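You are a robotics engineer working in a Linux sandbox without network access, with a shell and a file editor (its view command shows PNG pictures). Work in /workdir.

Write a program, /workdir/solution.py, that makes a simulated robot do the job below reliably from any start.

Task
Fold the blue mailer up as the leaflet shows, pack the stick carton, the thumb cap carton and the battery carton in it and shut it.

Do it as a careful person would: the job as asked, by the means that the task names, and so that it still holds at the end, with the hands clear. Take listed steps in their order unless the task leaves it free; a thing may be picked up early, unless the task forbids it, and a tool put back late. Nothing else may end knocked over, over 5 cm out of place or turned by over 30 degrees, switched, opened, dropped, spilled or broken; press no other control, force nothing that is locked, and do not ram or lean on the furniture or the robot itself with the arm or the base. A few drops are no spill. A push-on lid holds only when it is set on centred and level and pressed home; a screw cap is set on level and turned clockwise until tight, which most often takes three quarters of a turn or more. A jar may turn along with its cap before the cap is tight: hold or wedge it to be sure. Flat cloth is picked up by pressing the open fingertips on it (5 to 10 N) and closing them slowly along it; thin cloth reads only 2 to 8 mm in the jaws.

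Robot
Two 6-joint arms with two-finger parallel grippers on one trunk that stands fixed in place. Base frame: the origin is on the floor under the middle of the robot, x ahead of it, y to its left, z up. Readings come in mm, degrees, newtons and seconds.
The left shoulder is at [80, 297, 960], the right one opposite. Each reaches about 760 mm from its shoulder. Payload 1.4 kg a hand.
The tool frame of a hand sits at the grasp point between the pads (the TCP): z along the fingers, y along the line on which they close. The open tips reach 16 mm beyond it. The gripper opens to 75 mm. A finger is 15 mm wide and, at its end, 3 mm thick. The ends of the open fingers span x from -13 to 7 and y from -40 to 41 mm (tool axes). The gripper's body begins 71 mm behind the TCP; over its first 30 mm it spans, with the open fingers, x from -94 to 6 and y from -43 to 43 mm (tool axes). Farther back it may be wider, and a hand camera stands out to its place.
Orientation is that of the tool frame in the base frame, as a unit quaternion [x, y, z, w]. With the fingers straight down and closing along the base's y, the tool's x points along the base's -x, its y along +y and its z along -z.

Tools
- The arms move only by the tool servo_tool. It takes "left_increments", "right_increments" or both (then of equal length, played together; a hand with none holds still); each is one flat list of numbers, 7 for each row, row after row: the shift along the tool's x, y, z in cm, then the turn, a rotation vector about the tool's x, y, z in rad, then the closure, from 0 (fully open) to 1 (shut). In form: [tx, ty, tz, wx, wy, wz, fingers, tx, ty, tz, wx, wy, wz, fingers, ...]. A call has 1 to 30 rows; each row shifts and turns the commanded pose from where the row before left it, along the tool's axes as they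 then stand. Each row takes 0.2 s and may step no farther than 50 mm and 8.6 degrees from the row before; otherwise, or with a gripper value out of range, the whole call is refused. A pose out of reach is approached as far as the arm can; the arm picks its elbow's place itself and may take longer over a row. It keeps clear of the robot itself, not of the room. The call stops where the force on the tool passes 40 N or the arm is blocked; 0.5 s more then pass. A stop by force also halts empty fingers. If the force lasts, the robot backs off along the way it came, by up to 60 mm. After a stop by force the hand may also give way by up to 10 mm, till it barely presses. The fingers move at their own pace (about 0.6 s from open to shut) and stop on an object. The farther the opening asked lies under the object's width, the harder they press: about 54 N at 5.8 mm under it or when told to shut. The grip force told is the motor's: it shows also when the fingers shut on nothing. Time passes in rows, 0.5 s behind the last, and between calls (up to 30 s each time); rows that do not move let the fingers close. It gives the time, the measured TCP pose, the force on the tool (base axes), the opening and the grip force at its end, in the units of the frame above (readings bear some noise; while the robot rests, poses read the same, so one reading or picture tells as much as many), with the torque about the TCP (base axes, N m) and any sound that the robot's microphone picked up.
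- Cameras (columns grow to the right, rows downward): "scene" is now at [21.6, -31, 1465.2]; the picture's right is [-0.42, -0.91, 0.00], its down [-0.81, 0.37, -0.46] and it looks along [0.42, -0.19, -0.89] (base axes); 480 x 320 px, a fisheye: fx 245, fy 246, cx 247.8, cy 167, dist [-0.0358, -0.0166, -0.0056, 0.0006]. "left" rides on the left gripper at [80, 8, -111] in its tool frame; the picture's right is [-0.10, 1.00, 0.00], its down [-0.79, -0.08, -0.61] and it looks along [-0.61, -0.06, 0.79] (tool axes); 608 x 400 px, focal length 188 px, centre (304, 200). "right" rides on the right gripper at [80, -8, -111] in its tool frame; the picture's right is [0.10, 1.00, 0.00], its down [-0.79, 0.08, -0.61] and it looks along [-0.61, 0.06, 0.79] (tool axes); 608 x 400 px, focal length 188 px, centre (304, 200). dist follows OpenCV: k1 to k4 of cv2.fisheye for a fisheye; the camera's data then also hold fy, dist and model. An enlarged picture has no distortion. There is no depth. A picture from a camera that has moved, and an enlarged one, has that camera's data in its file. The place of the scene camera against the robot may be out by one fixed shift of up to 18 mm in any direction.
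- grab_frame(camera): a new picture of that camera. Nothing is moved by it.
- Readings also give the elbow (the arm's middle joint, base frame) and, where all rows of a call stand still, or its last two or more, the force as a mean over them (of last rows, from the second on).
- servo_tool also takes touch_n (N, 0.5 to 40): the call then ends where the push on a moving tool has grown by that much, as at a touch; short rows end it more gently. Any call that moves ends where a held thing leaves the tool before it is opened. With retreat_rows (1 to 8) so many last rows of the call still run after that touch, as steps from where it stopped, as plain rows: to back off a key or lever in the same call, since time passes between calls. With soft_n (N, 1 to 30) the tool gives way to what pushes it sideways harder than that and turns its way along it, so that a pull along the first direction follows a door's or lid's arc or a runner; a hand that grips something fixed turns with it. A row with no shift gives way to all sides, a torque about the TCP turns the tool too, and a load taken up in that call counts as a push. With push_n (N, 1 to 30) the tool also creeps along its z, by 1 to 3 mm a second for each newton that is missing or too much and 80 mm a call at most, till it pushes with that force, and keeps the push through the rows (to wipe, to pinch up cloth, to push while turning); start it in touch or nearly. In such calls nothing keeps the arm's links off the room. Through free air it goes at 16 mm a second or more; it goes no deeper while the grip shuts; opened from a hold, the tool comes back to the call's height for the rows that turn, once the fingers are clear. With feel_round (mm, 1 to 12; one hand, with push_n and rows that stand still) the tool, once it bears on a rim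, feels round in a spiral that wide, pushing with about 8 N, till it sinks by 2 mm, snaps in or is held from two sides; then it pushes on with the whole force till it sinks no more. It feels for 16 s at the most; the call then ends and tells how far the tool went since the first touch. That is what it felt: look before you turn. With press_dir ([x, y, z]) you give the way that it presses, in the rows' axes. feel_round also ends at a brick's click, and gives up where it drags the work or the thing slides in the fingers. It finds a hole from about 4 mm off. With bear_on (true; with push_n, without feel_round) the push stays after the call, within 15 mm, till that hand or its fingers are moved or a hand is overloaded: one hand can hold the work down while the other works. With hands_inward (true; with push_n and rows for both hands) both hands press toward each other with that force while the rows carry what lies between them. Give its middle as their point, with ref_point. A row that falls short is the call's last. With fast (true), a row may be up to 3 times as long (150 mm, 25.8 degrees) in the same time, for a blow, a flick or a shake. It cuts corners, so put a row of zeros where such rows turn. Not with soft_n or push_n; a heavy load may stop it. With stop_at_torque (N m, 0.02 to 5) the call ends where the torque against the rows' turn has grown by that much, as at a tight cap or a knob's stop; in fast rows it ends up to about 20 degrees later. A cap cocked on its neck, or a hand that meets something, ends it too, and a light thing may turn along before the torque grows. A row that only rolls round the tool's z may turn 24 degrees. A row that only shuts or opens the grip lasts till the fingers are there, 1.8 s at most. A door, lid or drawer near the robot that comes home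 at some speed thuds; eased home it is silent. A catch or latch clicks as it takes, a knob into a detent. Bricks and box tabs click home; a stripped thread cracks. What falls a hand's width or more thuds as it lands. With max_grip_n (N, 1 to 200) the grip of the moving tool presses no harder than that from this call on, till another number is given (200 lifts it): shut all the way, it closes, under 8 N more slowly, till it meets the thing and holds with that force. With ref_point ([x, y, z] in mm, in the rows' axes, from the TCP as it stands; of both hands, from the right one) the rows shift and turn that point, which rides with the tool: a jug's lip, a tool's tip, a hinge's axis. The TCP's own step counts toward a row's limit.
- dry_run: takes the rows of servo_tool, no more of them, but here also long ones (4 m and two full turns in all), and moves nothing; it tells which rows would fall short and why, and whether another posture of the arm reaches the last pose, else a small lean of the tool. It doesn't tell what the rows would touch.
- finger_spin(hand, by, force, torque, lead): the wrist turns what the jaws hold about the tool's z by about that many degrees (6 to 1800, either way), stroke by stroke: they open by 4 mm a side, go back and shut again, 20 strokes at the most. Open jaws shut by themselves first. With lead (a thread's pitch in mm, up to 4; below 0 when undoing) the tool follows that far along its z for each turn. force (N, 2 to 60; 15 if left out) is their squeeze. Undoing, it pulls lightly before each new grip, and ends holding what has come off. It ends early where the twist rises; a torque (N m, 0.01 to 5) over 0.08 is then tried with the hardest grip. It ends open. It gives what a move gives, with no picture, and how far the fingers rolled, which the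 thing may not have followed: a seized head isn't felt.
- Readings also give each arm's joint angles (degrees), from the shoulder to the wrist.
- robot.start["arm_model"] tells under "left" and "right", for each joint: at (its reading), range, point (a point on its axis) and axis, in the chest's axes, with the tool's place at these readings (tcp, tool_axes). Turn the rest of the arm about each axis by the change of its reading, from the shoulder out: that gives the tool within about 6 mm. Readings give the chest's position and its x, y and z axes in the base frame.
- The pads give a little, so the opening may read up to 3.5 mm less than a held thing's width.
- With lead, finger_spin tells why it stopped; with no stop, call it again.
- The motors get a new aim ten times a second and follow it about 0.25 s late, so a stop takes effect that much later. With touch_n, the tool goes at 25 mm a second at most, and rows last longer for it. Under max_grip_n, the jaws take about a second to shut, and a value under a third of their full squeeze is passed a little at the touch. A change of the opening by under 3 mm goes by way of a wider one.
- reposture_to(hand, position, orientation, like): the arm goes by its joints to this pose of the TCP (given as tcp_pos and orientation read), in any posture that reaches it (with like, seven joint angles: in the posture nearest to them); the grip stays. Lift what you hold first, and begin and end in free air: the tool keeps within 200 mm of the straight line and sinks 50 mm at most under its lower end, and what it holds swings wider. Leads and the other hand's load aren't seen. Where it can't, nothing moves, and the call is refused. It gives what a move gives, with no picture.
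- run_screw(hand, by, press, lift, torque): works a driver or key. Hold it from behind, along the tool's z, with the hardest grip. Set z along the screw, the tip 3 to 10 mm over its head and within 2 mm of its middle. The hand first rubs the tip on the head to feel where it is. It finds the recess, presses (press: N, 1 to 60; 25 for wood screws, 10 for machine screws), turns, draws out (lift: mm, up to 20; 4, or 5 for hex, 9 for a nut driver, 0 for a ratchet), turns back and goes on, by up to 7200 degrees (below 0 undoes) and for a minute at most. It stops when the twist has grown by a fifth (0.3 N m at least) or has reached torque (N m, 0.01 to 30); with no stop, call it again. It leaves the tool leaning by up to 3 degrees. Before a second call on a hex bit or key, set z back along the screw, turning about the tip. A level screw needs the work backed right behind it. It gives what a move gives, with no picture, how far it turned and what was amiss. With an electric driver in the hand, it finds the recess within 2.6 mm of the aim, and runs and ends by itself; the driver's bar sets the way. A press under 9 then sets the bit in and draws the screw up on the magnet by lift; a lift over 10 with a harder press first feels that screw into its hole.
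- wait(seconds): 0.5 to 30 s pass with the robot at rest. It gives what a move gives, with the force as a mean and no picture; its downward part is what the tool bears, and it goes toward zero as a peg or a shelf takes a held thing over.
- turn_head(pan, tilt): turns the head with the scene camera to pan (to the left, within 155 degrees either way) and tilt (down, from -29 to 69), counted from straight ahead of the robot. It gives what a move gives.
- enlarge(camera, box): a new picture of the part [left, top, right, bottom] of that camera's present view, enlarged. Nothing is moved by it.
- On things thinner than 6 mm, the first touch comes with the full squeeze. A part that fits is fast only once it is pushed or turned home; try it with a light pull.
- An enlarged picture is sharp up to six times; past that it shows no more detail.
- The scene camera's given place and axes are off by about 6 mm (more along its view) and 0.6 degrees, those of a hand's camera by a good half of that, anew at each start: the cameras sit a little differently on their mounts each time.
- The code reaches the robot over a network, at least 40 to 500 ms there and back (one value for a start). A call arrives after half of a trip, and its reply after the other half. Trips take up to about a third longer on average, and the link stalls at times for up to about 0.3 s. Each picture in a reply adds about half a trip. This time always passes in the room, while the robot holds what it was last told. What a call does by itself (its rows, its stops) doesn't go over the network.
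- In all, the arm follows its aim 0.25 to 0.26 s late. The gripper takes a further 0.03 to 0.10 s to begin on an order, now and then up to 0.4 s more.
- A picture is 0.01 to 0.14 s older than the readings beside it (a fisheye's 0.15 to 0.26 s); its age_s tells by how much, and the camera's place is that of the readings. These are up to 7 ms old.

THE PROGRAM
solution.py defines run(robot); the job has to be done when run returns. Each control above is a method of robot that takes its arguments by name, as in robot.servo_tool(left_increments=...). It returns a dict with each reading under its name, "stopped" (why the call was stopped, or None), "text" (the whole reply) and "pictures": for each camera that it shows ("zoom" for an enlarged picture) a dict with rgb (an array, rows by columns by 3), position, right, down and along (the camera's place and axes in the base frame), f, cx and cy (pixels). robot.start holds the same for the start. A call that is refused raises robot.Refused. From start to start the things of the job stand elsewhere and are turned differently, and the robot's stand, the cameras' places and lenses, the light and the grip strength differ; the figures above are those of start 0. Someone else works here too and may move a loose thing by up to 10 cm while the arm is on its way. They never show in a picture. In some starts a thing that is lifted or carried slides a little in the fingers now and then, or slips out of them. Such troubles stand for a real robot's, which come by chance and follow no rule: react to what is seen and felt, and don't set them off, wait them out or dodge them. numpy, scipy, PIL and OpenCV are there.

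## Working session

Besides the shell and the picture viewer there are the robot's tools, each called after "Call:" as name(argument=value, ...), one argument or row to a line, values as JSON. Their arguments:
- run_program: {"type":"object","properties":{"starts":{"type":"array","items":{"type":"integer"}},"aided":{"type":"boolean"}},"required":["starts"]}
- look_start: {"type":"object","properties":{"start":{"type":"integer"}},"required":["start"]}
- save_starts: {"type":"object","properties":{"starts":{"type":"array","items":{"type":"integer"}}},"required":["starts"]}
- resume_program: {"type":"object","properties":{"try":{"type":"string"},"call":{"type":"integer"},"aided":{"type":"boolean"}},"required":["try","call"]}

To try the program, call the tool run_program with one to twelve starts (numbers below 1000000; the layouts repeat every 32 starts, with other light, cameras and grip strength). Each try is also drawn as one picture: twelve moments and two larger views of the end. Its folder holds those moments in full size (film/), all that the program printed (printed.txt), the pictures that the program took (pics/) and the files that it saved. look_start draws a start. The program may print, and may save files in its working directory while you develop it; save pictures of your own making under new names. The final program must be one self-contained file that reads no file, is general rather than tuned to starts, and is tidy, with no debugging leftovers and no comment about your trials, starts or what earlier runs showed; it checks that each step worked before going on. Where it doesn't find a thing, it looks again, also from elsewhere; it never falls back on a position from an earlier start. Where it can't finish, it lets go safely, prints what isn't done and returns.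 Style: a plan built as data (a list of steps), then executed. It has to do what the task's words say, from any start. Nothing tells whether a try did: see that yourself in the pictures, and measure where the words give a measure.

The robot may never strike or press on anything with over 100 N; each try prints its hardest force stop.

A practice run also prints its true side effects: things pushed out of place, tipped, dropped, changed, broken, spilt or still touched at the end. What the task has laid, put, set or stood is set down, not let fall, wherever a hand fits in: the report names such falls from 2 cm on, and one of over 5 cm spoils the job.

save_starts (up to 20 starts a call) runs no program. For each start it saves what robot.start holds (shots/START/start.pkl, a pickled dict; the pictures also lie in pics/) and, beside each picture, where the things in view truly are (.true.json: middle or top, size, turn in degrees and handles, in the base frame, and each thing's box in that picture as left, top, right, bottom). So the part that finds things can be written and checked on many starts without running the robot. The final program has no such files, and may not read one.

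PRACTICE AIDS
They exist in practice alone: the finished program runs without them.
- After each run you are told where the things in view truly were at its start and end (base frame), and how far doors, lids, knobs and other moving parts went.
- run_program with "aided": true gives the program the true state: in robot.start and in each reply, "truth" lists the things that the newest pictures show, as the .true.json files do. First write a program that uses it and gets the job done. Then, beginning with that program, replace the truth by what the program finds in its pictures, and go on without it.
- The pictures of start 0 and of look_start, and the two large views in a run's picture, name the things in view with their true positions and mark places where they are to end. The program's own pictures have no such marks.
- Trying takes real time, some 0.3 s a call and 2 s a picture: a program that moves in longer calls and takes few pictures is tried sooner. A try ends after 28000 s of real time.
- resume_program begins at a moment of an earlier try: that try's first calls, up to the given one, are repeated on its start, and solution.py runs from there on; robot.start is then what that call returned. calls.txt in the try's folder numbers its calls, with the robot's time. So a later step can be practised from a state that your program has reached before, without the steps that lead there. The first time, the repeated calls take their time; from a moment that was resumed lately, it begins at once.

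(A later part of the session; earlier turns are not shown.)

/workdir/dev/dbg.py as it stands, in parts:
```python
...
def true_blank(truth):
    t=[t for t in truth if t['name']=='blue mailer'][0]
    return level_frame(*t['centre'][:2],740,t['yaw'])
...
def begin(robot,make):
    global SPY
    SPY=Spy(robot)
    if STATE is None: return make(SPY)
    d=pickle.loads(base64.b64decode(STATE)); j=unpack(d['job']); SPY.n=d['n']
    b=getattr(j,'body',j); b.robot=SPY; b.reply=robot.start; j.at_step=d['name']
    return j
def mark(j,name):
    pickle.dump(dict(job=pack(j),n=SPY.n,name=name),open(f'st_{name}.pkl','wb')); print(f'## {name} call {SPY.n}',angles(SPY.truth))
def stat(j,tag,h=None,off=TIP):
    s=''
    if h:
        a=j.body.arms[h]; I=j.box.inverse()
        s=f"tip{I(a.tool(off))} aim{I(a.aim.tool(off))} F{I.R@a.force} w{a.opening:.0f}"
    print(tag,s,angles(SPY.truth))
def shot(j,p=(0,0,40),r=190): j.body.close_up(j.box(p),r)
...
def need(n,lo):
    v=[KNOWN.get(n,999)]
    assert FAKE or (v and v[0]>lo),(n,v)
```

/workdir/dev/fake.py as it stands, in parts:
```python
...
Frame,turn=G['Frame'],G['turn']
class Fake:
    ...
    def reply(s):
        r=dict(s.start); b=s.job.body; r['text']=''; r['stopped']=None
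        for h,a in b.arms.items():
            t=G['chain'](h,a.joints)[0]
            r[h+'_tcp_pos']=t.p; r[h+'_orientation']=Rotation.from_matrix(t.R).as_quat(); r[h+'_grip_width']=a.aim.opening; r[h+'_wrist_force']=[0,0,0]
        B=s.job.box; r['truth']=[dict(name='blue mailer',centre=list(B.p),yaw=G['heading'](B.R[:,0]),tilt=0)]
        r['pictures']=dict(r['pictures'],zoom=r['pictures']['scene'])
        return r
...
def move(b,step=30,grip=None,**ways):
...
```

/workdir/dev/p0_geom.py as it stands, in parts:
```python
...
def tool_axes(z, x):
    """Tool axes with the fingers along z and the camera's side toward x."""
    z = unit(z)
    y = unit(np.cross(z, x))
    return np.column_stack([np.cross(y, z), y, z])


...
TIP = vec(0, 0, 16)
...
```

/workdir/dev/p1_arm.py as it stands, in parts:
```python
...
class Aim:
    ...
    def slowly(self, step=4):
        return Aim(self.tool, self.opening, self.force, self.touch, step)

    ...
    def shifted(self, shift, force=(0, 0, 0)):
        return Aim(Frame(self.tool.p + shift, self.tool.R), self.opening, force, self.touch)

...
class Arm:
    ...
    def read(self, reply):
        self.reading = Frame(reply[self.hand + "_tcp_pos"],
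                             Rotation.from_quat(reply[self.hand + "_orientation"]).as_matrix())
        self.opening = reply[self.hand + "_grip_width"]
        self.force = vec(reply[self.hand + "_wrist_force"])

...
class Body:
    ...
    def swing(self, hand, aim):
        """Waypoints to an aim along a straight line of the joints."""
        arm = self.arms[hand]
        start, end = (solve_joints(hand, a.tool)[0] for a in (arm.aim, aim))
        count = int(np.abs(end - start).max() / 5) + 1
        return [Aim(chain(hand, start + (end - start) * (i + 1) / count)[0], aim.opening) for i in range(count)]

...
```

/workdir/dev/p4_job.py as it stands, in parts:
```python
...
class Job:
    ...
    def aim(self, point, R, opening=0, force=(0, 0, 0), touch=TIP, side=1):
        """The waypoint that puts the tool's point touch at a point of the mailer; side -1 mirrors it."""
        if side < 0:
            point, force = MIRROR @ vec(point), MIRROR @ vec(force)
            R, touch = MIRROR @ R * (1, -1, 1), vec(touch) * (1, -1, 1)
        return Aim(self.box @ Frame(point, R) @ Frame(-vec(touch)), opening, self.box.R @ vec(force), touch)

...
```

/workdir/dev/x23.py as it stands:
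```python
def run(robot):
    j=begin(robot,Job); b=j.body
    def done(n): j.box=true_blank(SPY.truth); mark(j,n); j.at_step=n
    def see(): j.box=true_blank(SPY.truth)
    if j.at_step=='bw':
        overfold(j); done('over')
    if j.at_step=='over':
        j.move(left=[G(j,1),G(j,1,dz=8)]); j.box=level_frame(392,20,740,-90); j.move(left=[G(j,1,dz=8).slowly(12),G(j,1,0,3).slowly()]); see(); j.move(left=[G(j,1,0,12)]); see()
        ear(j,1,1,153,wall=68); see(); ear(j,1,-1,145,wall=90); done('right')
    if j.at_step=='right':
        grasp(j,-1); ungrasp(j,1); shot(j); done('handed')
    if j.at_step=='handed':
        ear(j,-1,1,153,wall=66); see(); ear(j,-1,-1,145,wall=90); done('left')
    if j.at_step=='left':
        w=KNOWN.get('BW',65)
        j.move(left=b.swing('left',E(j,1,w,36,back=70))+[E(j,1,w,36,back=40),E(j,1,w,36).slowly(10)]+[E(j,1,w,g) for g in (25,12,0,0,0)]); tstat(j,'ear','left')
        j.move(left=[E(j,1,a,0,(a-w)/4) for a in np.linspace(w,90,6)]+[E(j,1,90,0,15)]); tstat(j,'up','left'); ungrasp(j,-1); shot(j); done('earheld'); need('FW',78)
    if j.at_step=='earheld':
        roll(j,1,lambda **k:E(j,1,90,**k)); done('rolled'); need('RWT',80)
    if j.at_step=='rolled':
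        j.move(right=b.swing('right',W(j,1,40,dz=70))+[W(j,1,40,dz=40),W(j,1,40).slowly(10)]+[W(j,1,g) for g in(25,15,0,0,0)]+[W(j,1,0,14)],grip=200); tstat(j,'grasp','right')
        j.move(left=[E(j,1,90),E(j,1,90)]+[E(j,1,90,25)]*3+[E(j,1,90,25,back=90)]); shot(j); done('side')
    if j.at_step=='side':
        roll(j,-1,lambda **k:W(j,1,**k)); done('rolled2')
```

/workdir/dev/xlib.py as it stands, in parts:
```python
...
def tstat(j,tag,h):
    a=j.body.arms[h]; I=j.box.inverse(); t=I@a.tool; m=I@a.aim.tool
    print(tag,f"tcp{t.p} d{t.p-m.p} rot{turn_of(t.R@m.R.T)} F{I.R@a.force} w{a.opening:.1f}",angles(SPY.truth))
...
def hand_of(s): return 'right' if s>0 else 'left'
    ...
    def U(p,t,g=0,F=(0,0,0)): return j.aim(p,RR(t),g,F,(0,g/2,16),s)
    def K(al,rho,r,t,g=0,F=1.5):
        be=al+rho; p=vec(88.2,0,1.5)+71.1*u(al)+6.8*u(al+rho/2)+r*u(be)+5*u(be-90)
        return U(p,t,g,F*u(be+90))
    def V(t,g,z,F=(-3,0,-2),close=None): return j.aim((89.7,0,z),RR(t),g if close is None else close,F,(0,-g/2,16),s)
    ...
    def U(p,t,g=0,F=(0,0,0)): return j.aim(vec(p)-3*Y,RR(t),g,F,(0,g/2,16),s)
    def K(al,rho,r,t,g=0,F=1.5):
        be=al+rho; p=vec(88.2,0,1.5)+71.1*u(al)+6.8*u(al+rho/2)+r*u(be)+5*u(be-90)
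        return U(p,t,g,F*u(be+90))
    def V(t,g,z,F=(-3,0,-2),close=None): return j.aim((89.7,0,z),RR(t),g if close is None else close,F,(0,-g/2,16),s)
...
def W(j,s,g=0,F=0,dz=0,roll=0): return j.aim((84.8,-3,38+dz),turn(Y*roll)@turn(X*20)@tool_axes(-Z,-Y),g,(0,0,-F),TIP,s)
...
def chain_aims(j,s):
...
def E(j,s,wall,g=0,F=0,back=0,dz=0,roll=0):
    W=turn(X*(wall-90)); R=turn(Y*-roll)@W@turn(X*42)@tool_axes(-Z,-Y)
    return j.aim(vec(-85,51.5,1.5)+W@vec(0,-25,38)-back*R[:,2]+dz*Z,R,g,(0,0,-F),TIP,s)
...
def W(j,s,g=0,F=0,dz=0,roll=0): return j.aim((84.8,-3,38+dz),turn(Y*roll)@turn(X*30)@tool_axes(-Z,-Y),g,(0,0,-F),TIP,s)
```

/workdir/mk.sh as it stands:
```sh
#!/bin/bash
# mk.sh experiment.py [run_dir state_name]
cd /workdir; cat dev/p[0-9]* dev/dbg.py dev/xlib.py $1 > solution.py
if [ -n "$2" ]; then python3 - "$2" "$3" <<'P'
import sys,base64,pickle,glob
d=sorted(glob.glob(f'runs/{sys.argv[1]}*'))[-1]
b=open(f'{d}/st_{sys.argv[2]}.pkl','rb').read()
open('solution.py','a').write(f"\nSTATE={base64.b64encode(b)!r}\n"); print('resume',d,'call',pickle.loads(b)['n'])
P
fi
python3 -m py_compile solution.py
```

View /workdir/m.png

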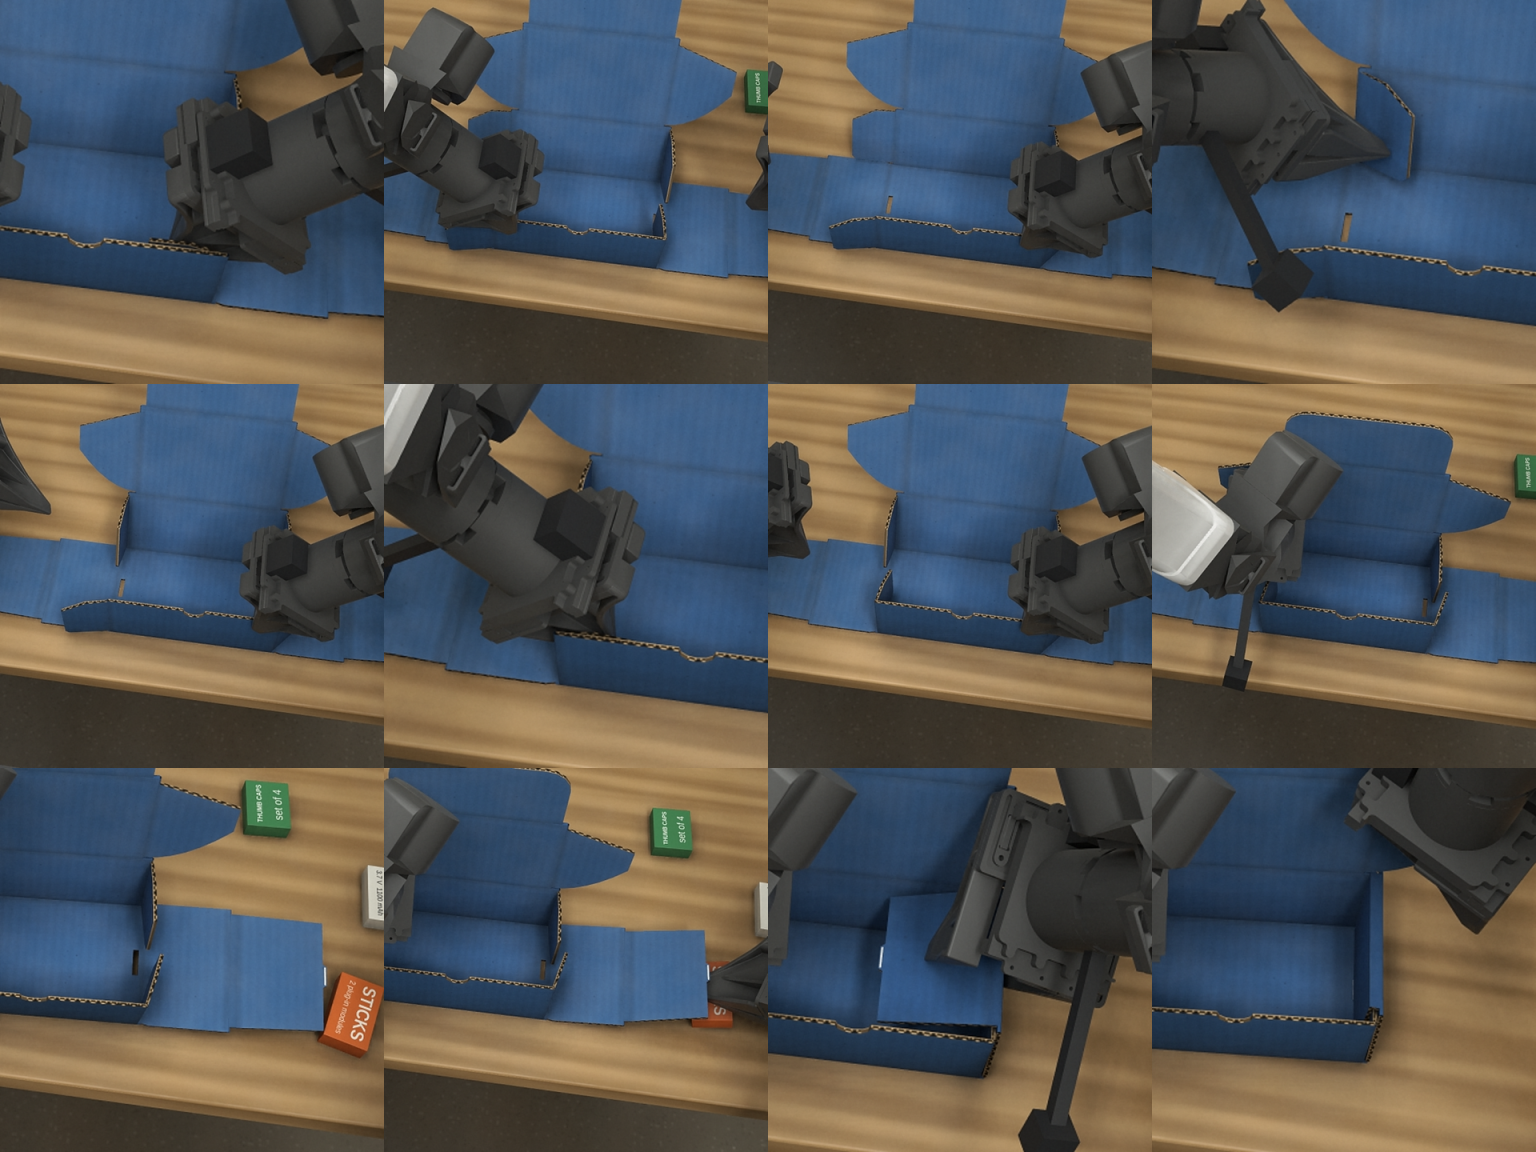

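```bash
cd /workdir; cut -c1-260 runs/066_start11/printed.txt | sed -n 32,40p; grep -n "STOP\|>>" runs/066_start11/printed.txt | cut -c1-300; tail -12 runs/066_start11/calls.txt | cut -c1-200
```

```text
up tcp[ 85.5  -8.1 113. ] d[ 0.8 -0.1 -0.9] rot[-0.4  0.1 -0.3] F[-0.5 -1.1 -2.2] w24.7 M(402,31,741) -90 t0 BW=91 LBE=93 LFE=98 RBE=90 RFE=90 RIW=109 RLW=-2 ROW=90 RWT=69
pressed tcp[131.8   6.9 114.6] d[ 44.5   8.7 -10.9] rot[-0.9 -6.8 -6.9] F[ 8.9  2.8 -3.2] w0.0 M(408,35,743) -87 t1 BW=91 LBE=92 LFE=98 LLW=-1 LOW=1 RBE=90 RFE=90 RIW=109 RLW=-1 ROW=90 RWT=70
## rolled call 153 M(408,35,743) -87 t1 BW=91 LBE=92 LFE=98 LLW=-1 LOW=1 RBE=90 RFE=90 RIW=109 RLW=-1 ROW=90 RWT=70
Traceback (most recent call last):
  File "solution.py", line 1035, in run
142 414.6 s enlarge
143 421.4 s servo_tool
144 421.5 s enlarge
145 424.1 s servo_tool
146 425.9 s servo_tool
147 427.6 s servo_tool
148 429.4 s servo_tool
149 431.0 s servo_tool
150 432.3 s servo_tool
151 435.3 s servo_tool
152 441.4 s servo_tool
153 441.6 s enlarge
```

```bash
cd /workdir
cat >> dev/xlib.py <<'E'
def roll(j,s,H,up=28):
    b=j.body; h=hand_of(s); o=hand_of(-s); mv=lambda w,**k:j.move(**{h:w},**k); U,K,V=chain_aims(j,s)
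    j.move(**{o:[H(),H(dz=up,roll=3).slowly(8)],h:b.swing(h,U((275,-10,70),55))}); shot(j,(130*s,0,30),150); tstat(j,'lifted',o)
    mv([U((265,-10,16),55),U((260,-10,10),55).slowly(),U((205,-5,12),55).slowly(8)])
    j.move(**{o:[H(dz=5).slowly(8),H().slowly(),H(F=14)]}); shot(j,(100*s,0,30),170); tstat(j,'lowered',o); j.box=true_blank(SPY.truth)
    mv([K(8,35,45,55),K(20,42,45,55),K(38,50,42,52),K(55,55,40,50),K(60,56,40,50,30),K(65,58,40,50,60),K(78,60,38,50,60),V(50,60,52),V(40,58,42),V(25,49,38)],step=12); shot(j,(70*s,0,50),120); tstat(j,'120',h)
    mv([V(10,38,28),V(3,34,22),V(0,34,12,(-1,0,-3))],step=12); tstat(j,'150',h)
def lock(j,s):
    b=j.body; h=hand_of(s); mv=lambda w,**k:j.move(**{h:w},**k); U,K,V=chain_aims(j,s)
    mv([V(0,g,14,(-1,0,-2)) for g in (26,18)]+[V(0,12,14,(0,0,-2),0)]*4,grip=14); tstat(j,'14',h)
    for g in (18,24):
        if b.arms[h].opening>9.6: mv([V(0,10,13,(0,0,-2),0)]*5,grip=g); tstat(j,g,h)
    mv([V(0,10,13,(0,0,0),0)]*2+[V(0,10,13,(0,0,0),25)]*4+[V(0,10,100,(0,0,0),25).shifted(j.box.R@Y*-25)]); tstat(j,'up',h)
    T=lambda z,F=0,y=-12:j.aim((84,y,z),turn(X*22)@turn(Y*10)@tool_axes(-Z,X),0,(0,0,-F),TIP,s)
    mv([T(100,y=-25),T(86),T(75,2).slowly(),T(75,18),T(75,18)],grip=200); stat(j,'press',h)
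    mv([T(75),T(110)]); shot(j,(70*s,0,50),120); tstat(j,'pressed',h)
E
python3 - <<'E'
s=open('/workdir/dev/x23.py').read()
s=s.replace("roll(j,1,lambda **k:E(j,1,90,**k)); done('rolled'); need('RWT',80)","roll(j,1,lambda **k:E(j,1,90,**k)); done('prelock1')\n    if j.at_step=='prelock1':\n        lock(j,1); done('rolled'); need('RWT',80)")
s=s.replace("roll(j,-1,lambda **k:W(j,1,**k)); done('rolled2')","roll(j,-1,lambda **k:W(j,1,**k)); done('prelock2')\n    if j.at_step=='prelock2':\n        lock(j,-1); done('rolled2')")
open('/workdir/dev/x23.py','w').write(s)
E
./mk.sh dev/x23.py 066 prelock1; python3 dev/fake.py | grep -E '!!|##|Error'
```

```text
resume runs/066_start11 call 145
## rolled {'rm': 56, 'rc': 62}
## side {'rm': 57, 'rc': 40, 'lm': 41, 'lc': 32}
## prelock2 {'rm': 58, 'rc': 40, 'lm': 30, 'lc': 41}
## rolled2 {'lm': 49, 'lc': 64}
```

Call:
resume_program(
  try="066_start11",
  call=145,
  aided=true,
)

```text
start 11: the program crashed; ended at 439 s after 6 calls; force stops 0; side effects: spares box left back ear is still touched; picture: runs/067_start11/film.png
truly, at the start (base frame, mm): blue mailer middle [407.0, 59.0, 741.0], turned -83.0 degrees; stick carton middle [381.0, -243.0, 748.0], turned 163.0 degrees; blue mailer inside top [411.0, 59.0, 743.0], turned -83.0 degrees; thumb cap carton middle [583.0, -174.0, 748.0], turned 2.0 degrees; battery carton middle [354.0, -139.0, 748.0], turned -106.0 degrees; blue mailer front wall middle [321.0, 48.0, 741.0], turned to 0.0 degrees (shut 90.0, open 0.0); blue mailer right front ear middle [336.0, -59.0, 741.0], turned to -0.0 degrees (shut 90.0, open 0.0); blue mailer left front ear middle [308.0, 155.0, 741.0], turned to -0.0 degrees (shut 90.0, open 0.0); blue mailer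 right inner wall middle [432.0, -140.0, 741.0], turned to -0.0 degrees (shut 90.0, open 0.0); blue mailer right wall top middle [428.0, -103.0, 741.0], turned to -0.0 degrees (shut 90.0, open 0.0); blue mailer right outer wall middle [423.0, -64.0, 741.0], turned to -0.0 degrees (shut 90.0, open 0.0); blue mailer left outer wall middle [391.0, 182.0, 741.0], turned to -0.0 degrees (shut 90.0, open 0.0); blue mailer left wall top middle [386.0, 220.0, 741.0], turned to -0.0 degrees (shut 90.0, open 0.0); blue mailer back wall middle [493.0, 70.0, 741.0], turned to -0.0 degrees (shut 90.0, open 0.0); blue mailer right back ear middle [505.0, -37.0, 741.0], turned to 0.0 degrees (shut 90.0, open 0.0); blue mailer left inner wall middle [381.0, 258.0, 741.0], turned to -0.0 degrees (shut 90.0, open 0.0)
truly, at the end (base frame, mm): blue mailer middle [402.0, 31.0, 741.0], turned -90.0 degrees; stick carton middle [393.0, -212.0, 748.0], turned -179.0 degrees; blue mailer inside top [406.0, 31.0, 743.0], turned -90.0 degrees; battery carton middle [499.0, -279.0, 748.0], turned 178.0 degrees; blue mailer left back ear middle [430.0, 115.0, 775.0], turned to 92.7 degrees (shut 90.0, open 0.0); blue mailer left front ear middle [370.0, 113.0, 778.0], turned to 98.3 degrees (shut 90.0, open 0.0); blue mailer right wall top middle [403.0, -54.0, 814.0], turned to 69.6 degrees (shut 90.0, open 0.0); blue mailer left outer wall middle [402.0, 155.0, 742.0], turned to 0.3 degrees (shut 90.0, open 0.0); blue mailer right lid wing middle [454.0, -71.0, 862.0], turned to -1.5 degrees (shut 90.0, open 0.0); blue mailer left lid wing middle [452.0, 135.0, 862.0], turned to -0.2 degrees (shut 90.0, open 0.0); blue mailer right inner wall middle [403.0, -50.0, 780.0], turned to 109.0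 degrees (shut 90.0, open 0.0); blue mailer right front ear middle [371.0, -54.0, 778.0], turned to 89.5 degrees (shut 90.0, open 0.0); blue mailer right outer wall middle [403.0, -57.0, 777.0], turned to 89.9 degrees (shut 90.0, open 0.0); blue mailer back wall middle [453.0, 32.0, 777.0], turned to 91.1 degrees (shut 90.0, open 0.0); blue mailer right back ear middle [431.0, -54.0, 775.0], turned to 89.5 degrees (shut 90.0, open 0.0); blue mailer lid middle [453.0, 32.0, 862.0], turned to -1.5 degrees (shut 90.0, open 0.0)
truly, parts that move: blue mailer front wall turns from 90 (shut) to 0 (open) degrees: 0 at the start, 0 to 149.1 on the way, 84.5 at the end; blue mailer right front ear turns from 90 (shut) to 0 (open) degrees: -0 at the start, -29.9 to 164 on the way, 89.5 at the end; blue mailer left front ear turns from 90 (shut) to 0 (open) degrees: -0 at the start, -29.9 to 168.7 on the way, 98.3 at the end; blue mailer right inner wall turns from 90 (shut) to 0 (open) degrees: -0 at the start, -0 to 110.8 on the way, 109 at the end; blue mailer right wall top turns from 90 (shut) to 0 (open) degrees: -0 at the start, -0 to 94 on the way, 69.6 at the end; blue mailer right outer wall turns from 90 (shut) to 0 (open) degrees: -0 at the start, -0.1 to 90.3 on the way, 89.9 at the end; blue mailer left outer wall turns from 90 (shut) to 0 (open) degrees: -0 at the start, -0 to 0.8 on the way, 0.3 at the end; blue mailer left wall top turns from 90 (shut) to 0 (open) degrees: -0 at the start, -0 to -0 on the way, -0 at the end
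14 tcp[80.1 -8.6 25. ] d[-3.6 -0.6 -2.9] rot[-0.4  0.9 -0.1] F[ 0.1  0.8 -0.2] w21.3 M(402,32,741) -90 t0 BW=91 FW=84 LBE=93 LFE=98 RBE=89 RFE=90 RIW=91 ROW=90 RWT=79
18 tcp[85.2 -8.7 24.8] d[ 0.5 -0.7 -2.1] rot[-0.5  0.1 -0.5] F[-2.1  3.  -1.1] w9.1 M(402,32,741) -90 t0 BW=91 FW=84 LBE=93 LFE=98 RBE=90 RFE=90 RIW=111 ROW=90 RWT=69
up tcp[ 84.3 -32.8 113.9] d[-0.4  0.2  0. ] rot[-0.1  0.   0. ] F[ 1.1 -0.1 -2.1] w24.7 M(402,31,741) -90 t0 BW=91 LBE=93 LFE=98 RBE=90 RFE=90 RIW=110 RLW=-2 ROW=90 RWT=69
press tip[ 84.7 -17.   71.5] aim[ 84. -12.  75.] F[ 0.9 -1.4 20.3] w0 M(402,31,741) -90 t0 BW=91 LBE=93 LFE=98 RBE=90 RFE=90 RIW=108 RLW=-2 ROW=90 RWT=70
pressed tcp[ 86.5 -17.1 124.9] d[-0.3  0.8  0.3] rot[-0.1  0.2 -0. ] F[ 0.6 -0.5 -1.3] w0.0 M(402,31,741) -90 t0 BW=91 LBE=93 LFE=98 RBE=90 RFE=90 RIW=109 RLW=-2 ROW=90 RWT=70
## rolled call 151 M(402,31,741) -90 t0 BW=91 LBE=93 LFE=98 RBE=90 RFE=90 RIW=109 RLW=-2 ROW=90 RWT=70
Traceback (most recent call last):
  File "solution.py", line 1053, in run
    lock(j,1); done('rolled'); need('RWT',80)
                               ~~~~^^^^^^^^^^
  File "solution.py", line 591, in need
    assert FAKE or (v and v[0]>lo),(n,v)
           ^^^^^^^^^^^^^^^^^^^^^^^
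AssertionError: ('RWT', [69.6])
```

```bash
cd /workdir; for r in 059 060 062 063 064; do echo == $r; grep -v "^ *File\|Trace" runs/${r}_start11/printed.txt | cut -c1-200 | sed 's/M([0-9,]*) -[0-9]* t[0-9]*//' | tail -9; done; sed -n '/^def run(robot)/,$p' runs/063_start11/solution.py | grep -v STATE | cut -c1-260
```

```text
== 059
lowered tcp[-77.2 -50.9  60.4] d[-0.9  0.6 -1.9] rot[ 0.3 -0.  -0. ] F[-2.9 -0.8 14.4] w2.7  BW=66 FW=90 RBE=84 RFE=101 RIW=4 ROW=8 RWT=5
## under call 111  BW=66 FW=90 RBE=84 RFE=101 RIW=4 ROW=8 RWT=5
55 tip[121.4  -4.7 103.9] aim[120.9  -3.  105.8] F[ 0.6 -0.1 -1.9] w0  BW=66 FW=90 RBE=84 RFE=101 RIW=5 RLW=1 ROW=71 RWT=6
120 tcp[73.7 -8.7 64. ] d[ 0.1 -1.9  2.5] rot[-0.6  0.4  0.3] F[ 5.8 -2.5  6.3] w47.9  BW=66 FW=90 RBE=91 RFE=102 RIW=20 RLW=1 ROW=91 RWT=90
150 tcp[72.8 -8.2 23.6] d[ 0.1 -1.4 -2.9] rot[-0.2 -0.3 -0.1] F[ 2.9 -1.5  1.7] w33.1  BW=66 FW=90 RBE=90 RFE=94 RIW=71 RLW=1 ROW=90 RWT=90
## prelock call 116  BW=66 FW=90 RBE=90 RFE=94 RIW=71 RLW=1 ROW=90 RWT=90
lock tcp[86.5 -5.5 24.9] d[ 2.8  1.3 -1.6] rot[-0.  -0.3 -0.4] F[-0.7  0.5 -1.6] w8.7  BW=66 FW=90 RBE=90 RFE=90 RIW=111 RLW=1 ROW=90 RWT=69
away tcp[ 474.2 -108.5  231.1] d[ 0.1 -0.   1.1] rot[ 0.2 -0.4 -0.1] F[-0.2  2.5  0.5] w0.0  BW=66 FW=90 RBE=84 RFE=89 RIW=59
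## rolled call 121  BW=66 FW=90 RBE=84 RFE=89 RIW=59
== 060
lock tcp[86.  -6.3 26. ] d[ 2.3  0.4 -3.5] rot[-0.1 -0.4 -0.3] F[-1.6  1.1 -3. ] w8.7  BW=66 FW=90 RBE=90 RFE=90 RIW=112 RLW=1 ROW=90 RWT=68
light tcp[86.2 -6.2 26. ] d[ 1.5  0.5 -3.5] rot[-0.1 -0.3 -0.1] F[-2.   1.6 -1.6] w8.7  BW=66 FW=90 RBE=90 RFE=90 RIW=112 RLW=1 ROW=90 RWT=68
10 N tcp[86.7 -7.5 23.4] d[ 2.  -0.8 -5.1] rot[-0.4 -0.3 -0.1] F[-1.6  2.2  8.1] w8.7  BW=66 FW=90 RBE=90 RFE=90 RIW=112 RLW=1 ROW=90 RWT=68
20 N tcp[87.5 -9.4 20.7] d[ 2.8 -2.6 -5.8] rot[-0.8 -0.3  0.2] F[-0.3  0.9 18.1] w8.7  BW=66 FW=90 RBE=90 RFE=90 RIW=112 RLW=1 ROW=90 RWT=68
0 N tcp[86.6 -6.3 25.3] d[ 1.9  0.5 -1.2] rot[-0.  -0.1 -0.1] F[ 0.8 -1.5  1.3] w8.7  BW=66 FW=90 RBE=90 RFE=90 RIW=112 RLW=1 ROW=90 RWT=68
open tcp[86.2 -6.6 25.3] d[ 1.5  0.2 -1.2] rot[-0.  -0.1  0. ] F[-0.4  0.3  0.8] w24.7  BW=66 FW=90 RBE=89 RFE=90 RIW=104 RLW=1 ROW=90 RWT=69
away tcp[ 474.1 -109.7  231.6] d[ 0.  -1.1  1.6] rot[ 0.1 -0.4 -0.2] F[0.8 3.  0.3] w0.0  BW=66 FW=90 RBE=82 RFE=89 RIW=65
## rolled call 126  BW=66 FW=90 RBE=82 RFE=89 RIW=65
== 062
let go tcp[87.  -9.8 18.7] d[ 2.3 -3.1 -8.8] rot[-1.1  0.2 -0.1] F[-1.   0.6 11. ] w8.7  BW=66 FW=88 RBE=89 RFE=90 RIW=107 RLW=1 ROW=90 RWT=74
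behind tip[-73.6  92.   38.8] aim[-55.   79.6  43.7] F[-6.8  4.8 -1.7] w0  BW=66 FW=81 LBE=12 LLW=5 RBE=90 RFE=90 RIW=105 ROW=90 RWT=75
pushed tip[-71.8  70.4  44.4] aim[-55.   55.6  52.1] F[-8.1  8.  -2.5] w0  BW=69 FW=81 LBE=32 LLW=14 RBE=90 RFE=90 RIW=104 ROW=90 RWT=76
## pushed call 122  BW=69 FW=81 LBE=32 LLW=14 RBE=90 RFE=90 RIW=104 ROW=90 RWT=76
30 tcp[ 93.1 -15.8  23.8] d[ 8.4 -9.  -3.7] rot[-2.8 -0.7 -0.1] F[ 4.  -2.5  1.8] w9.1  BW=69 FW=81 LBE=31 LLW=14 RBE=90 RFE=90 RIW=104 ROW=90 RWT=76
again tcp[100.3 -17.3  23.1] d[ 15.6 -10.5  -4.4] rot[-2.8 -2.6  0.1] F[ 4.2 -2.6  1.5] w14.1  BW=69 FW=81 LBE=26 LLW=1 RBE=90 RFE=90 RIW=105 ROW=90 RWT=75
down tcp[100.6 -20.   19.2] d[ 15.9 -13.2  -7.3] rot[-3.4 -2.7  0.4] F[ 2.1 -1.1 13.3] w14.1  BW=69 FW=81 LBE=26 LLW=1 RBE=90 RFE=90 RIW=105 ROW=90 RWT=75
open tcp[104.8 -18.   22.7] d[ 20.1 -11.2  -3.8] rot[-2.8 -3.8  0.4] F[ 3.2 -1.8  3.5] w24.3  BW=69 FW=81 LBE=25 RBE=90 RFE=90 RIW=106 ROW=90 RWT=74
free tip[-58.8  89.1  41.6] aim[-55.   88.2  45.8] F[-0.7 -2.7  0.8] w0  BW=69 FW=81 LBE=14 LLW=1 LOW=-1 RBE=89 RFE=89 RIW=105 ROW=90 RWT=74
== 063
up tcp[ 86.2  -6.6 113. ] d[ 1.5  0.1 -1.5] rot[-0.6 -0.1 -0.1] F[-0.1 -0.3 -1.4] w24.7  FW=90 RBE=89 RFE=90 RIW=103 RLW=1 ROW=90 RWT=76
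## up call 120  FW=90 RBE=89 RFE=90 RIW=103 RLW=1 ROW=90 RWT=76
   >> heard: click
touch tcp[84.9 -0.9 91. ] d[ 0.5 -0.9  0. ] rot[-0.5 -0.2 -0.1] F[-1.4  2.5  6. ] w0.0  BW=66 FW=90 RBE=89 RFE=90 RIW=98 RLW=1 ROW=90 RWT=81
10 N tcp[84.6 -1.5 89.1] d[ 0.2 -1.5 -1.9] rot[-0.7 -0.2  0. ] F[-1.6  2.6 13.1] w0.0  BW=66 FW=90 RBE=89 RFE=90 RIW=94 RLW=1 ROW=90 RWT=85
20 N tcp[85.  -1.8 86.9] d[ 0.6 -1.8 -4. ] rot[-0.7 -0.4  0.1] F[-2.   0.8 19.8] w0.0  BW=66 FW=90 RBE=89 RFE=90 RIW=93 RLW=1 ROW=90 RWT=86
30 N tcp[87.4 -3.6 81.1] d[ 3.  -3.6 -9.8] rot[-1.1 -1.3  0.2] F[-0.9  0.6 28.5] w0.0  BW=66 FW=90 RBE=89 RFE=89 RIW=92 RLW=1 ROW=90 RWT=87
free tcp[ 84.5  -1.  122.7] d[ 0.2 -1.  -3.3] rot[-0.5 -0.5  0.3] F[ 1.8 -1.3 -1.1] w0.0  FW=90 RBE=89 RFE=89 RIW=92 RLW=1 ROW=90 RWT=87
## rolled call 127  BW=66 FW=90 RBE=89 RFE=89 RIW=92 RLW=1 ROW=90 RWT=87
== 064
   >> stopped in row 7 (left hand): the held thing left the tool; the commanded pose is now the measured one
STOPPED stopped in row 7 (left hand): the held thing left the tool; the commanded pose is now the measured one
150 tcp[-74.2  -7.5  37.6] d[0. 0. 0.] rot[0. 0. 0.] F[-0.1 -1.4  0.5] w36.5 M(380,-10,742) -87 t0 BW=66 FW=83 LBE=89 LFE=90 LIW=69 LOW=89 LWT=84 RBE=90 RFE=90 RIW=92 ROW=90 RWT=88
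## prelock call 165 M(380,-10,742) -87 t0 BW=66 FW=83 LBE=89 LFE=90 LIW=69 LOW=89 LWT=84 RBE=90 RFE=90 RIW=92 ROW=90 RWT=88
lock tcp[-80.1  -8.6  33. ] d[ 4.6 -1.8  5.5] rot[-0.3 -1.5 -0.2] F[ 0.2 -0.2 12.3] w21.7 M(380,-10,742) -87 t0 BW=66 FW=83 LBE=89 LFE=89 LIW=84 LOW=89 LWT=84 RBE=90 RFE=90 RIW=92 ROW=90 RWT=88
up tcp[-82.3  -6.7 119.5] d[2.4 0.1 5. ] rot[-0.2 -1.4 -0.2] F[-0.7 -1.1 -1.1] w25.5 M(381,-8,742) -87 t0 FW=83 LBE=89 LFE=89 LIW=47 LOW=52 LWT=47 RBE=90 RFE=90 RIW=93 ROW=90 RWT=87
STOPPED ['left hand out of reach, approached as far as the arm can: row 19 (row 19: the arm would meet the other arm; short by 3.0 mm and 0.0 degrees)']
pressed tcp[-82.   -1.8  98.7] d[0. 0. 0.] rot[0. 0. 0.] F[-0.2 -0.5  0.4] w0.0 M(381,-8,742) -88 t0 FW=83 LBE=89 LFE=89 LIW=60 LOW=35 LWT=58 RBE=90 RFE=90 RIW=93 ROW=90 RWT=87
## rolled2 call 169 M(381,-8,742) -88 t0 FW=83 LBE=89 LFE=89 LIW=60 LOW=35 LWT=58 RBE=90 RFE=90 RIW=93 ROW=90 RWT=87
def run(robot):
    j=begin(robot,Job); b=j.body; s=1; h='right'; mv=lambda w,**k:j.move(**{h:w},**k)
    RR=lambda t:turn(Y*t)@turn(X*25)@tool_axes(-Z,-Y)
    def V(t,g,z,F=(-3,0,-2),close=None): return j.aim((89.7,0,z),RR(t),g if close is None else close,F,(0,-g/2,16),s)
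    mv([V(0,g,15,(-1,0,0)) for g in (26,18)]+[V(0,12,15,(0,0,0),0)]*5+[V(0,10,13,(0,0,-15),0)]*2,grip=12); tstat(j,'lock',h)
    mv([V(0,10,13,(0,0,0),0)]*2+[V(0,10,13,(0,0,0),25)]*4); tstat(j,'open',h); 
    mv([V(0,10,100,(0,0,0),25)]); b.picture(h); tstat(j,'up',h); mark(j,'up')
    T=lambda z,F=0:j.aim((83,0,z),turn(Y*5)@tool_axes(-Z,X),0,(0,0,-F))
    mv([T(100),T(84),T(75,2).slowly()],grip=200); tstat(j,'touch',h)
    for F in (10,20,30): mv([T(75,F)]*3); tstat(j,f'{F} N',h)
    shot(j,(80,0,50),70)
    mv([T(75),T(110)]); tstat(j,'free',h); b.picture(h); mark(j,'rolled')
```

```bash
cd /workdir; sed -n '/^def run(robot)/,$p' runs/060_start11/solution.py | grep -v STATE | cut -c1-260; sed -n '/^def run(robot)/,$p' runs/062_start11/solution.py | grep -v STATE | cut -c1-260 | head -8; head -3 runs/063_start11/printed.txt | cut -c1-200
```

```text
def run(robot):
    j=begin(robot,Job); b=j.body; s=1; h='right'; mv=lambda w,**k:j.move(**{h:w},**k)
    RR=lambda t:turn(Y*t)@turn(X*25)@tool_axes(-Z,-Y)
    def V(t,g,z,F=(-3,0,-2),close=None): return j.aim((89.7,0,z),RR(t),g if close is None else close,F,(0,-g/2,16),s)
    mv([V(0,g,15,(-1,0,0)) for g in (26,18)]+[V(0,12,15,(0,0,0),0)]*5,grip=30); tstat(j,'lock',h)
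    mv([V(0,10,15,(0,0,0),0)]*5,grip=9); tstat(j,'light',h)
    mv([V(0,10,14,(0,0,-10),0)]*3); tstat(j,'10 N',h)
    mv([V(0,10,12,(0,0,-20),0)]*3); tstat(j,'20 N',h); b.picture(h)
    mv([V(0,10,12,(0,0,0),0)]*3); tstat(j,'0 N',h)
    mv([V(0,10,12,(0,0,0),25)]*5); tstat(j,'open',h)
    mv([V(0,10,130,(0,0,0),25)],grip=200); park(j,h); shot(j,(70*s,0,50),120); tstat(j,'away',h); mark(j,'rolled')

def run(robot):
    j=begin(robot,Job); b=j.body; s=1; h='right'; mv=lambda w,**k:j.move(**{h:w},**k)
    RR=lambda t:turn(Y*t)@turn(X*25)@tool_axes(-Z,-Y)
    def V(t,g,z,F=(-3,0,-2),close=None): return j.aim((89.7,0,z),RR(t),g if close is None else close,F,(0,-g/2,16),s)
    mv([V(0,g,15,(-1,0,0)) for g in (26,18)]+[V(0,12,15,(0,0,0),0)]*5+[V(0,10,13,(0,0,-15),0)]*2,grip=12); tstat(j,'lock',h)
    j.move(left=[G(j,1),G(j,1)]+[G(j,1,30)]*3+[G(j,1,30,dz=80)]); tstat(j,'let go',h)
    def Q(a,F=0,gap=0,x=55):
        u=vec(0,cos(a),sin(a)); n=vec(0,sin(a),-cos(a))
lock tcp[87.2 -9.6 18.7] d[ 2.5 -2.8 -8.8] rot[-0.7  0.   0.2] F[-1.7  2.4  8.7] w9.1 M(396,70,741) -91 t0 BW=66 FW=90 RBE=90 RFE=90 RIW=105 RLW=1 ROW=90 RWT=75
open tcp[87.8 -8.9 22.3] d[ 3.1 -2.1 -5.2] rot[-0.6 -0.1 -0.2] F[ 0.2 -0.1 -0.3] w24.7 M(396,70,741) -91 t0 BW=66 FW=90 RBE=89 RFE=90 RIW=103 RLW=1 ROW=90 RWT=76
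up tcp[ 86.2  -6.6 113. ] d[ 1.5  0.1 -1.5] rot[-0.6 -0.1 -0.1] F[-0.1 -0.3 -1.4] w24.7 M(396,70,741) -91 t0 FW=90 RBE=89 RFE=90 RIW=103 RLW=1 ROW=90 RWT=76
```

```bash
cd /workdir; cat > dev/x24.py <<'E'
def run(robot):
    j=begin(robot,Job); b=j.body; s=1; h='right'; mv=lambda w,**k:j.move(**{h:w},**k); U,K,V=chain_aims(j,s)
    def st(t): tstat(j,f"{t} g{b.reply[h+'_gripper_force']:.0f}",h)
    mv([V(0,g,20,(-1,0,0)) for g in (26,18)]+[V(0,12,20,(0,0,0),0)]*5,grip=24); st('24')
    mv([V(0,10,20,(0,0,0),0)]*5,grip=5); st('5')
    mv([V(0,10,19,(0,0,-8),0)]*3); st('down8')
    mv([V(0,10,18,(0,0,0),13)]*4); st('open13')
    mv([V(0,10,22,(0,0,0),0)]*6,grip=6); st('6')
    for z,F in((20,5),(16,10),(12,14)):
        mv([V(0,10,z,(0,0,-F),0)]*3); st(f'down{F}')
    mv([V(0,10,13,(0,0,0),0)]*2+[V(0,10,13,(0,0,0),25)]*4+[V(0,10,100,(0,0,0),25).shifted(j.box.R@Y*-25)]); tstat(j,'up',h)
    T=lambda z,F=0,y=-12:j.aim((84,y,z),turn(X*22)@turn(Y*10)@tool_axes(-Z,X),0,(0,0,-F),TIP,s)
    mv([T(100,y=-25),T(86),T(75,2).slowly(),T(75,18),T(75,18)],grip=200); stat(j,'press',h)
    mv([T(75),T(110)]); shot(j,(70*s,0,50),120); tstat(j,'pressed',h); mark(j,'rolled')
E
./mk.sh dev/x24.py 066 prelock1
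```

```text
resume runs/066_start11 call 145
```

Call:
resume_program(
  try="066_start11",
  call=145,
  aided=true,
)

```text
start 11: the program ran to its end; ended at 448 s after 12 calls; force stops 0; side effects: spares box left back ear is still touched; picture: runs/068_start11/film.png
truly, at the start (base frame, mm): blue mailer middle [407.0, 59.0, 741.0], turned -83.0 degrees; stick carton middle [381.0, -243.0, 748.0], turned 163.0 degrees; blue mailer inside top [411.0, 59.0, 743.0], turned -83.0 degrees; thumb cap carton middle [583.0, -174.0, 748.0], turned 2.0 degrees; battery carton middle [354.0, -139.0, 748.0], turned -106.0 degrees; blue mailer front wall middle [321.0, 48.0, 741.0], turned to 0.0 degrees (shut 90.0, open 0.0); blue mailer right front ear middle [336.0, -59.0, 741.0], turned to -0.0 degrees (shut 90.0, open 0.0); blue mailer left front ear middle [308.0, 155.0, 741.0], turned to -0.0 degrees (shut 90.0, open 0.0); blue mailer right inner wall middle [432.0, -140.0, 741.0], turned to -0.0 degrees (shut 90.0, open 0.0); blue mailer right wall top middle [428.0, -103.0, 741.0], turned to -0.0 degrees (shut 90.0, open 0.0); blue mailer right outer wall middle [423.0, -64.0, 741.0], turned to -0.0 degrees (shut 90.0, open 0.0); blue mailer left outer wall middle [391.0, 182.0, 741.0], turned to -0.0 degrees (shut 90.0, open 0.0); blue mailer left wall top middle [386.0, 220.0, 741.0], turned to -0.0 degrees (shut 90.0, open 0.0); blue mailer back wall middle [493.0, 70.0, 741.0], turned to -0.0 degrees (shut 90.0, open 0.0); blue mailer right back ear middle [505.0, -37.0, 741.0], turned to 0.0 degrees (shut 90.0, open 0.0); blue mailer left inner wall middle [381.0, 258.0, 741.0], turned to -0.0 degrees (shut 90.0, open 0.0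)
truly, at the end (base frame, mm): blue mailer middle [401.0, 31.0, 741.0], turned -91.0 degrees; stick carton middle [393.0, -212.0, 748.0], turned -179.0 degrees; blue mailer inside top [405.0, 31.0, 743.0], turned -91.0 degrees; blue mailer left back ear middle [430.0, 114.0, 775.0], turned to 93.5 degrees (shut 90.0, open 0.0); blue mailer left front ear middle [370.0, 113.0, 778.0], turned to 98.3 degrees (shut 90.0, open 0.0); blue mailer right wall top middle [400.0, -54.0, 813.0], turned to 81.8 degrees (shut 90.0, open 0.0); blue mailer left outer wall middle [402.0, 155.0, 742.0], turned to 0.3 degrees (shut 90.0, open 0.0); blue mailer right lid wing middle [451.0, -73.0, 862.0], turned to -1.5 degrees (shut 90.0, open 0.0); blue mailer left lid wing middle [453.0, 133.0, 862.0], turned to -0.2 degrees (shut 90.0, open 0.0); blue mailer right inner wall middle [400.0, -51.0, 779.0], turned to 97.6 degrees (shut 90.0, open 0.0); blue mailer right outer wall middle [400.0, -58.0, 777.0], turned to 89.8 degrees (shut 90.0, open 0.0); blue mailer right front ear middle [368.0, -54.0, 778.0], turned to 89.5 degrees (shut 90.0, open 0.0); blue mailer back wall middle [452.0, 30.0, 777.0], turned to 91.1 degrees (shut 90.0, open 0.0); blue mailer left wall top middle [403.0, 194.0, 742.0], turned to 0.0 degrees (shut 90.0, open 0.0); blue mailer lid middle [452.0, 30.0, 862.0], turned to -1.5 degrees (shut 90.0, open 0.0); blue mailer front wall middle [346.0, 31.0, 777.0], turned to 84.5 degrees (shut 90.0, open 0.0)
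truly, parts that move: blue mailer front wall turns from 90 (shut) to 0 (open) degrees: 0 at the start, 0 to 84.5 on the way, 84.5 at the end; blue mailer right front ear turns from 90 (shut) to 0 (open) degrees: -0 at the start, -0 to 89.9 on the way, 89.5 at the end; blue mailer left front ear turns from 90 (shut) to 0 (open) degrees: -0 at the start, -0 to 98.3 on the way, 98.3 at the end; blue mailer right inner wall turns from 90 (shut) to 0 (open) degrees: -0 at the start, -0 to 110.8 on the way, 97.6 at the end; blue mailer right wall top turns from 90 (shut) to 0 (open) degrees: -0 at the start, -0 to 94 on the way, 81.8 at the end; blue mailer right outer wall turns from 90 (shut) to 0 (open) degrees: -0 at the start, -0 to 90.3 on the way, 89.8 at the end; blue mailer left outer wall turns from 90 (shut) to 0 (open) degrees: -0 at the start, -0 to 0.3 on the way, 0.3 at the end; blue mailer left wall top turns from 90 (shut) to 0 (open) degrees: -0 at the start, -0 to -0 on the way, 0 at the end
24 g18 tcp[ 85.1 -11.   26.5] d[ 1.4 -3.  -7.4] rot[-1.1 -0.1 -0.5] F[-0.6  1.1 -2.9] w9.1 M(401,31,741) -90 t0 BW=91 FW=84 LBE=93 LFE=98 RFE=90 RIW=111 ROW=90 RWT=69
5 g17 tcp[ 85.8 -10.6  26.9] d[ 1.1 -2.6 -6.9] rot[-1.1 -0.1 -0.6] F[-1.6  3.  -3.7] w9.1 M(401,31,742) -90 t0 BW=91 FW=84 LBE=93 LFE=98 RFE=90 RIW=111 ROW=90 RWT=69
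down8 g17 tcp[ 86.6 -11.6  24.9] d[ 1.9 -3.6 -7.9] rot[-1.1  0.1 -0.6] F[-2.   2.1  3.7] w9.1 M(401,31,741) -90 t0 BW=91 FW=84 LBE=93 LFE=98 RFE=90 RIW=111 ROW=90 RWT=69
open13 g0 tcp[ 86.7 -10.7  26.3] d[ 2.  -2.7 -5.5] rot[-0.9 -0.1 -0. ] F[-1.   1.2 -1.3] w12.9 M(401,31,741) -90 t0 BW=91 FW=84 LBE=93 LFE=98 RFE=90 RIW=110 ROW=90 RWT=69
6 g8 tcp[ 86.7 -10.4  27.5] d[ 2.  -2.4 -8.4] rot[-0.9 -0.  -0.1] F[-1.7  1.4 -0.4] w9.5 M(401,31,742) -90 t0 BW=91 FW=84 LBE=93 LFE=98 RFE=90 RIW=111 ROW=90 RWT=69
down5 g8 tcp[ 86.1 -11.9  25.6] d[ 1.4 -3.9 -8.2] rot[-1.1  0.  -0.1] F[-1.8  2.2  0.4] w9.5 M(401,31,741) -91 t0 BW=91 FW=84 LBE=93 LFE=98 RFE=90 RIW=111 ROW=90 RWT=69
down10 g8 tcp[ 86.4 -12.8  23.7] d[ 1.7 -4.8 -6.1] rot[-1.3  0.  -0.1] F[-0.5  1.6  7.9] w9.5 M(401,31,741) -91 t0 BW=91 FW=84 LBE=93 LFE=98 RFE=90 RIW=110 ROW=90 RWT=70
down14 g7 tcp[ 85.9 -13.6  20.5] d[ 1.2 -5.6 -5.4] rot[-1.3  0.2 -0.3] F[-0.1  1.5 13.3] w9.1 M(401,31,741) -91 t0 BW=91 FW=84 LBE=93 LFE=98 RFE=90 RIW=107 ROW=90 RWT=73
up tcp[ 85.7 -33.1 113.5] d[ 1.  -0.1 -0.4] rot[-0.3  0.   0. ] F[-1.3  1.7 -2.5] w25.5 M(401,31,741) -91 t0 BW=91 LBE=94 LFE=98 RFE=90 RIW=105 RLW=-2 ROW=90 RWT=74
   >> heard: click
press tip[ 84.5 -17.9  70.6] aim[ 84. -12.  75.] F[ 0.4 -2.2 20.4] w0 M(401,31,741) -91 t0 BW=91 LBE=94 LFE=98 RFE=90 RIW=98 RLW=-2 ROW=90 RWT=81
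pressed tcp[ 87.3 -18.  124.7] d[ 0.5 -0.1  0.1] rot[-0.4  0.2  0. ] F[-0.5 -0.4 -1.7] w0.0 M(401,31,741) -91 t0 BW=91 LBE=94 LFE=98 RFE=90 RIW=98 RLW=-2 ROW=90 RWT=82
## rolled call 157 M(401,31,741) -91 t0 BW=91 LBE=94 LFE=98 RFE=90 RIW=98 RLW=-2 ROW=90 RWT=82
```

```bash
cd /workdir
grep -n "def blank_outline" -A28 dev/p2_vision.py; cat dev/scan.py | head -30
```

```text
32:def blank_outline():
33-    """The right half of the flat blank's cut edges, the card on their left."""
34-    ear = [(128, 54.5), (132, 58), (132, 104), (107, 118.5), (85, 120), (85, 122.3)]
35-    front = [(0, -111.5), (7.4, -114.6), (10.5, -122.3)] + [(x, -y) for x, y in ear[::-1]]
36-    side = [(132, -53), (159.5, -53), (159.8, -48.5), (235, -45.5), (235, 45.5), (159.8, 48.5), (159.5, 53), (132, 53)]
37-    wing = [(76.7, 124.5), (88, 125.5), (100, 130), (112, 137.5), (125, 149.5), (138.5, 166), (138.5, 192.5),
38-            (76.7, 214), (76.7, 221.5), (72, 221.9)]
39-    tuck = [(50 + 22 * cos(a), 263.7 + 22 * sin(a)) for a in np.linspace(0, 90, 5)] + [(0, 285.7)]
40-    return [front, side, ear, wing + tuck]
41-
42-
43-def edge_samples(line, spacing=5):
44-    """Points along a polyline with their outward normals."""
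45-    points, normals = [], []
46-    for a, b in zip(np.array(line[:-1], float), np.array(line[1:], float)):
47-        length = np.linalg.norm(b - a)
48-        count = int(length / spacing) if length > 6 else 0
49-        for share in (np.arange(count) + 0.5) / max(count, 1):
50-            points.append([*(a + share * (b - a)), 3])
51-            normals.append([(b - a)[1] / length, (a - b)[0] / length, 0])
52-    return np.reshape(points, (-1, 3)), np.reshape(normals, (-1, 3))
53-
54-
55-def flat_edges():
56-    points, normals = (np.vstack(part) for part in zip(*map(edge_samples, blank_outline())))
57-    return np.vstack([points, points * (-1, 1, 1)]), np.vstack([normals, normals * (-1, 1, 1)])
58-
59-
60-def find_edges(view, points, normals, reach):
import glob,pickle,itertools
exec(''.join(open(f).read() for f in sorted(glob.glob('/workdir/dev/p[0-9]*'))))
class R0: start=pickle.load(open('/workdir/shots/11/start.pkl','rb'))
j=Job(R0)
def mg(hand,a):
    arm=j.body.arms[hand]; import copy; c=copy.copy(arm); c.rows_to(a); return min(arm.margin([a]),solve_joints(hand,c.command)[1])
BOXES=[(380,55,0),(380,130,0),(405,55,0),(405,130,0),(380,55,-15),(380,130,-15),(405,55,-15),(430,55,-15)]
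def row(tag,hand,f):
    o=[]
    for x,y,w in BOXES: j.box=level_frame(x,y,740,w-90); r=f(); o.append(min(mg(hand,a) for a in (r if isinstance(r,list) else [r])))
    print(f'{tag:28s}',' '.join(f'{v:4.0f}' for v in o))
print(BOXES)
```

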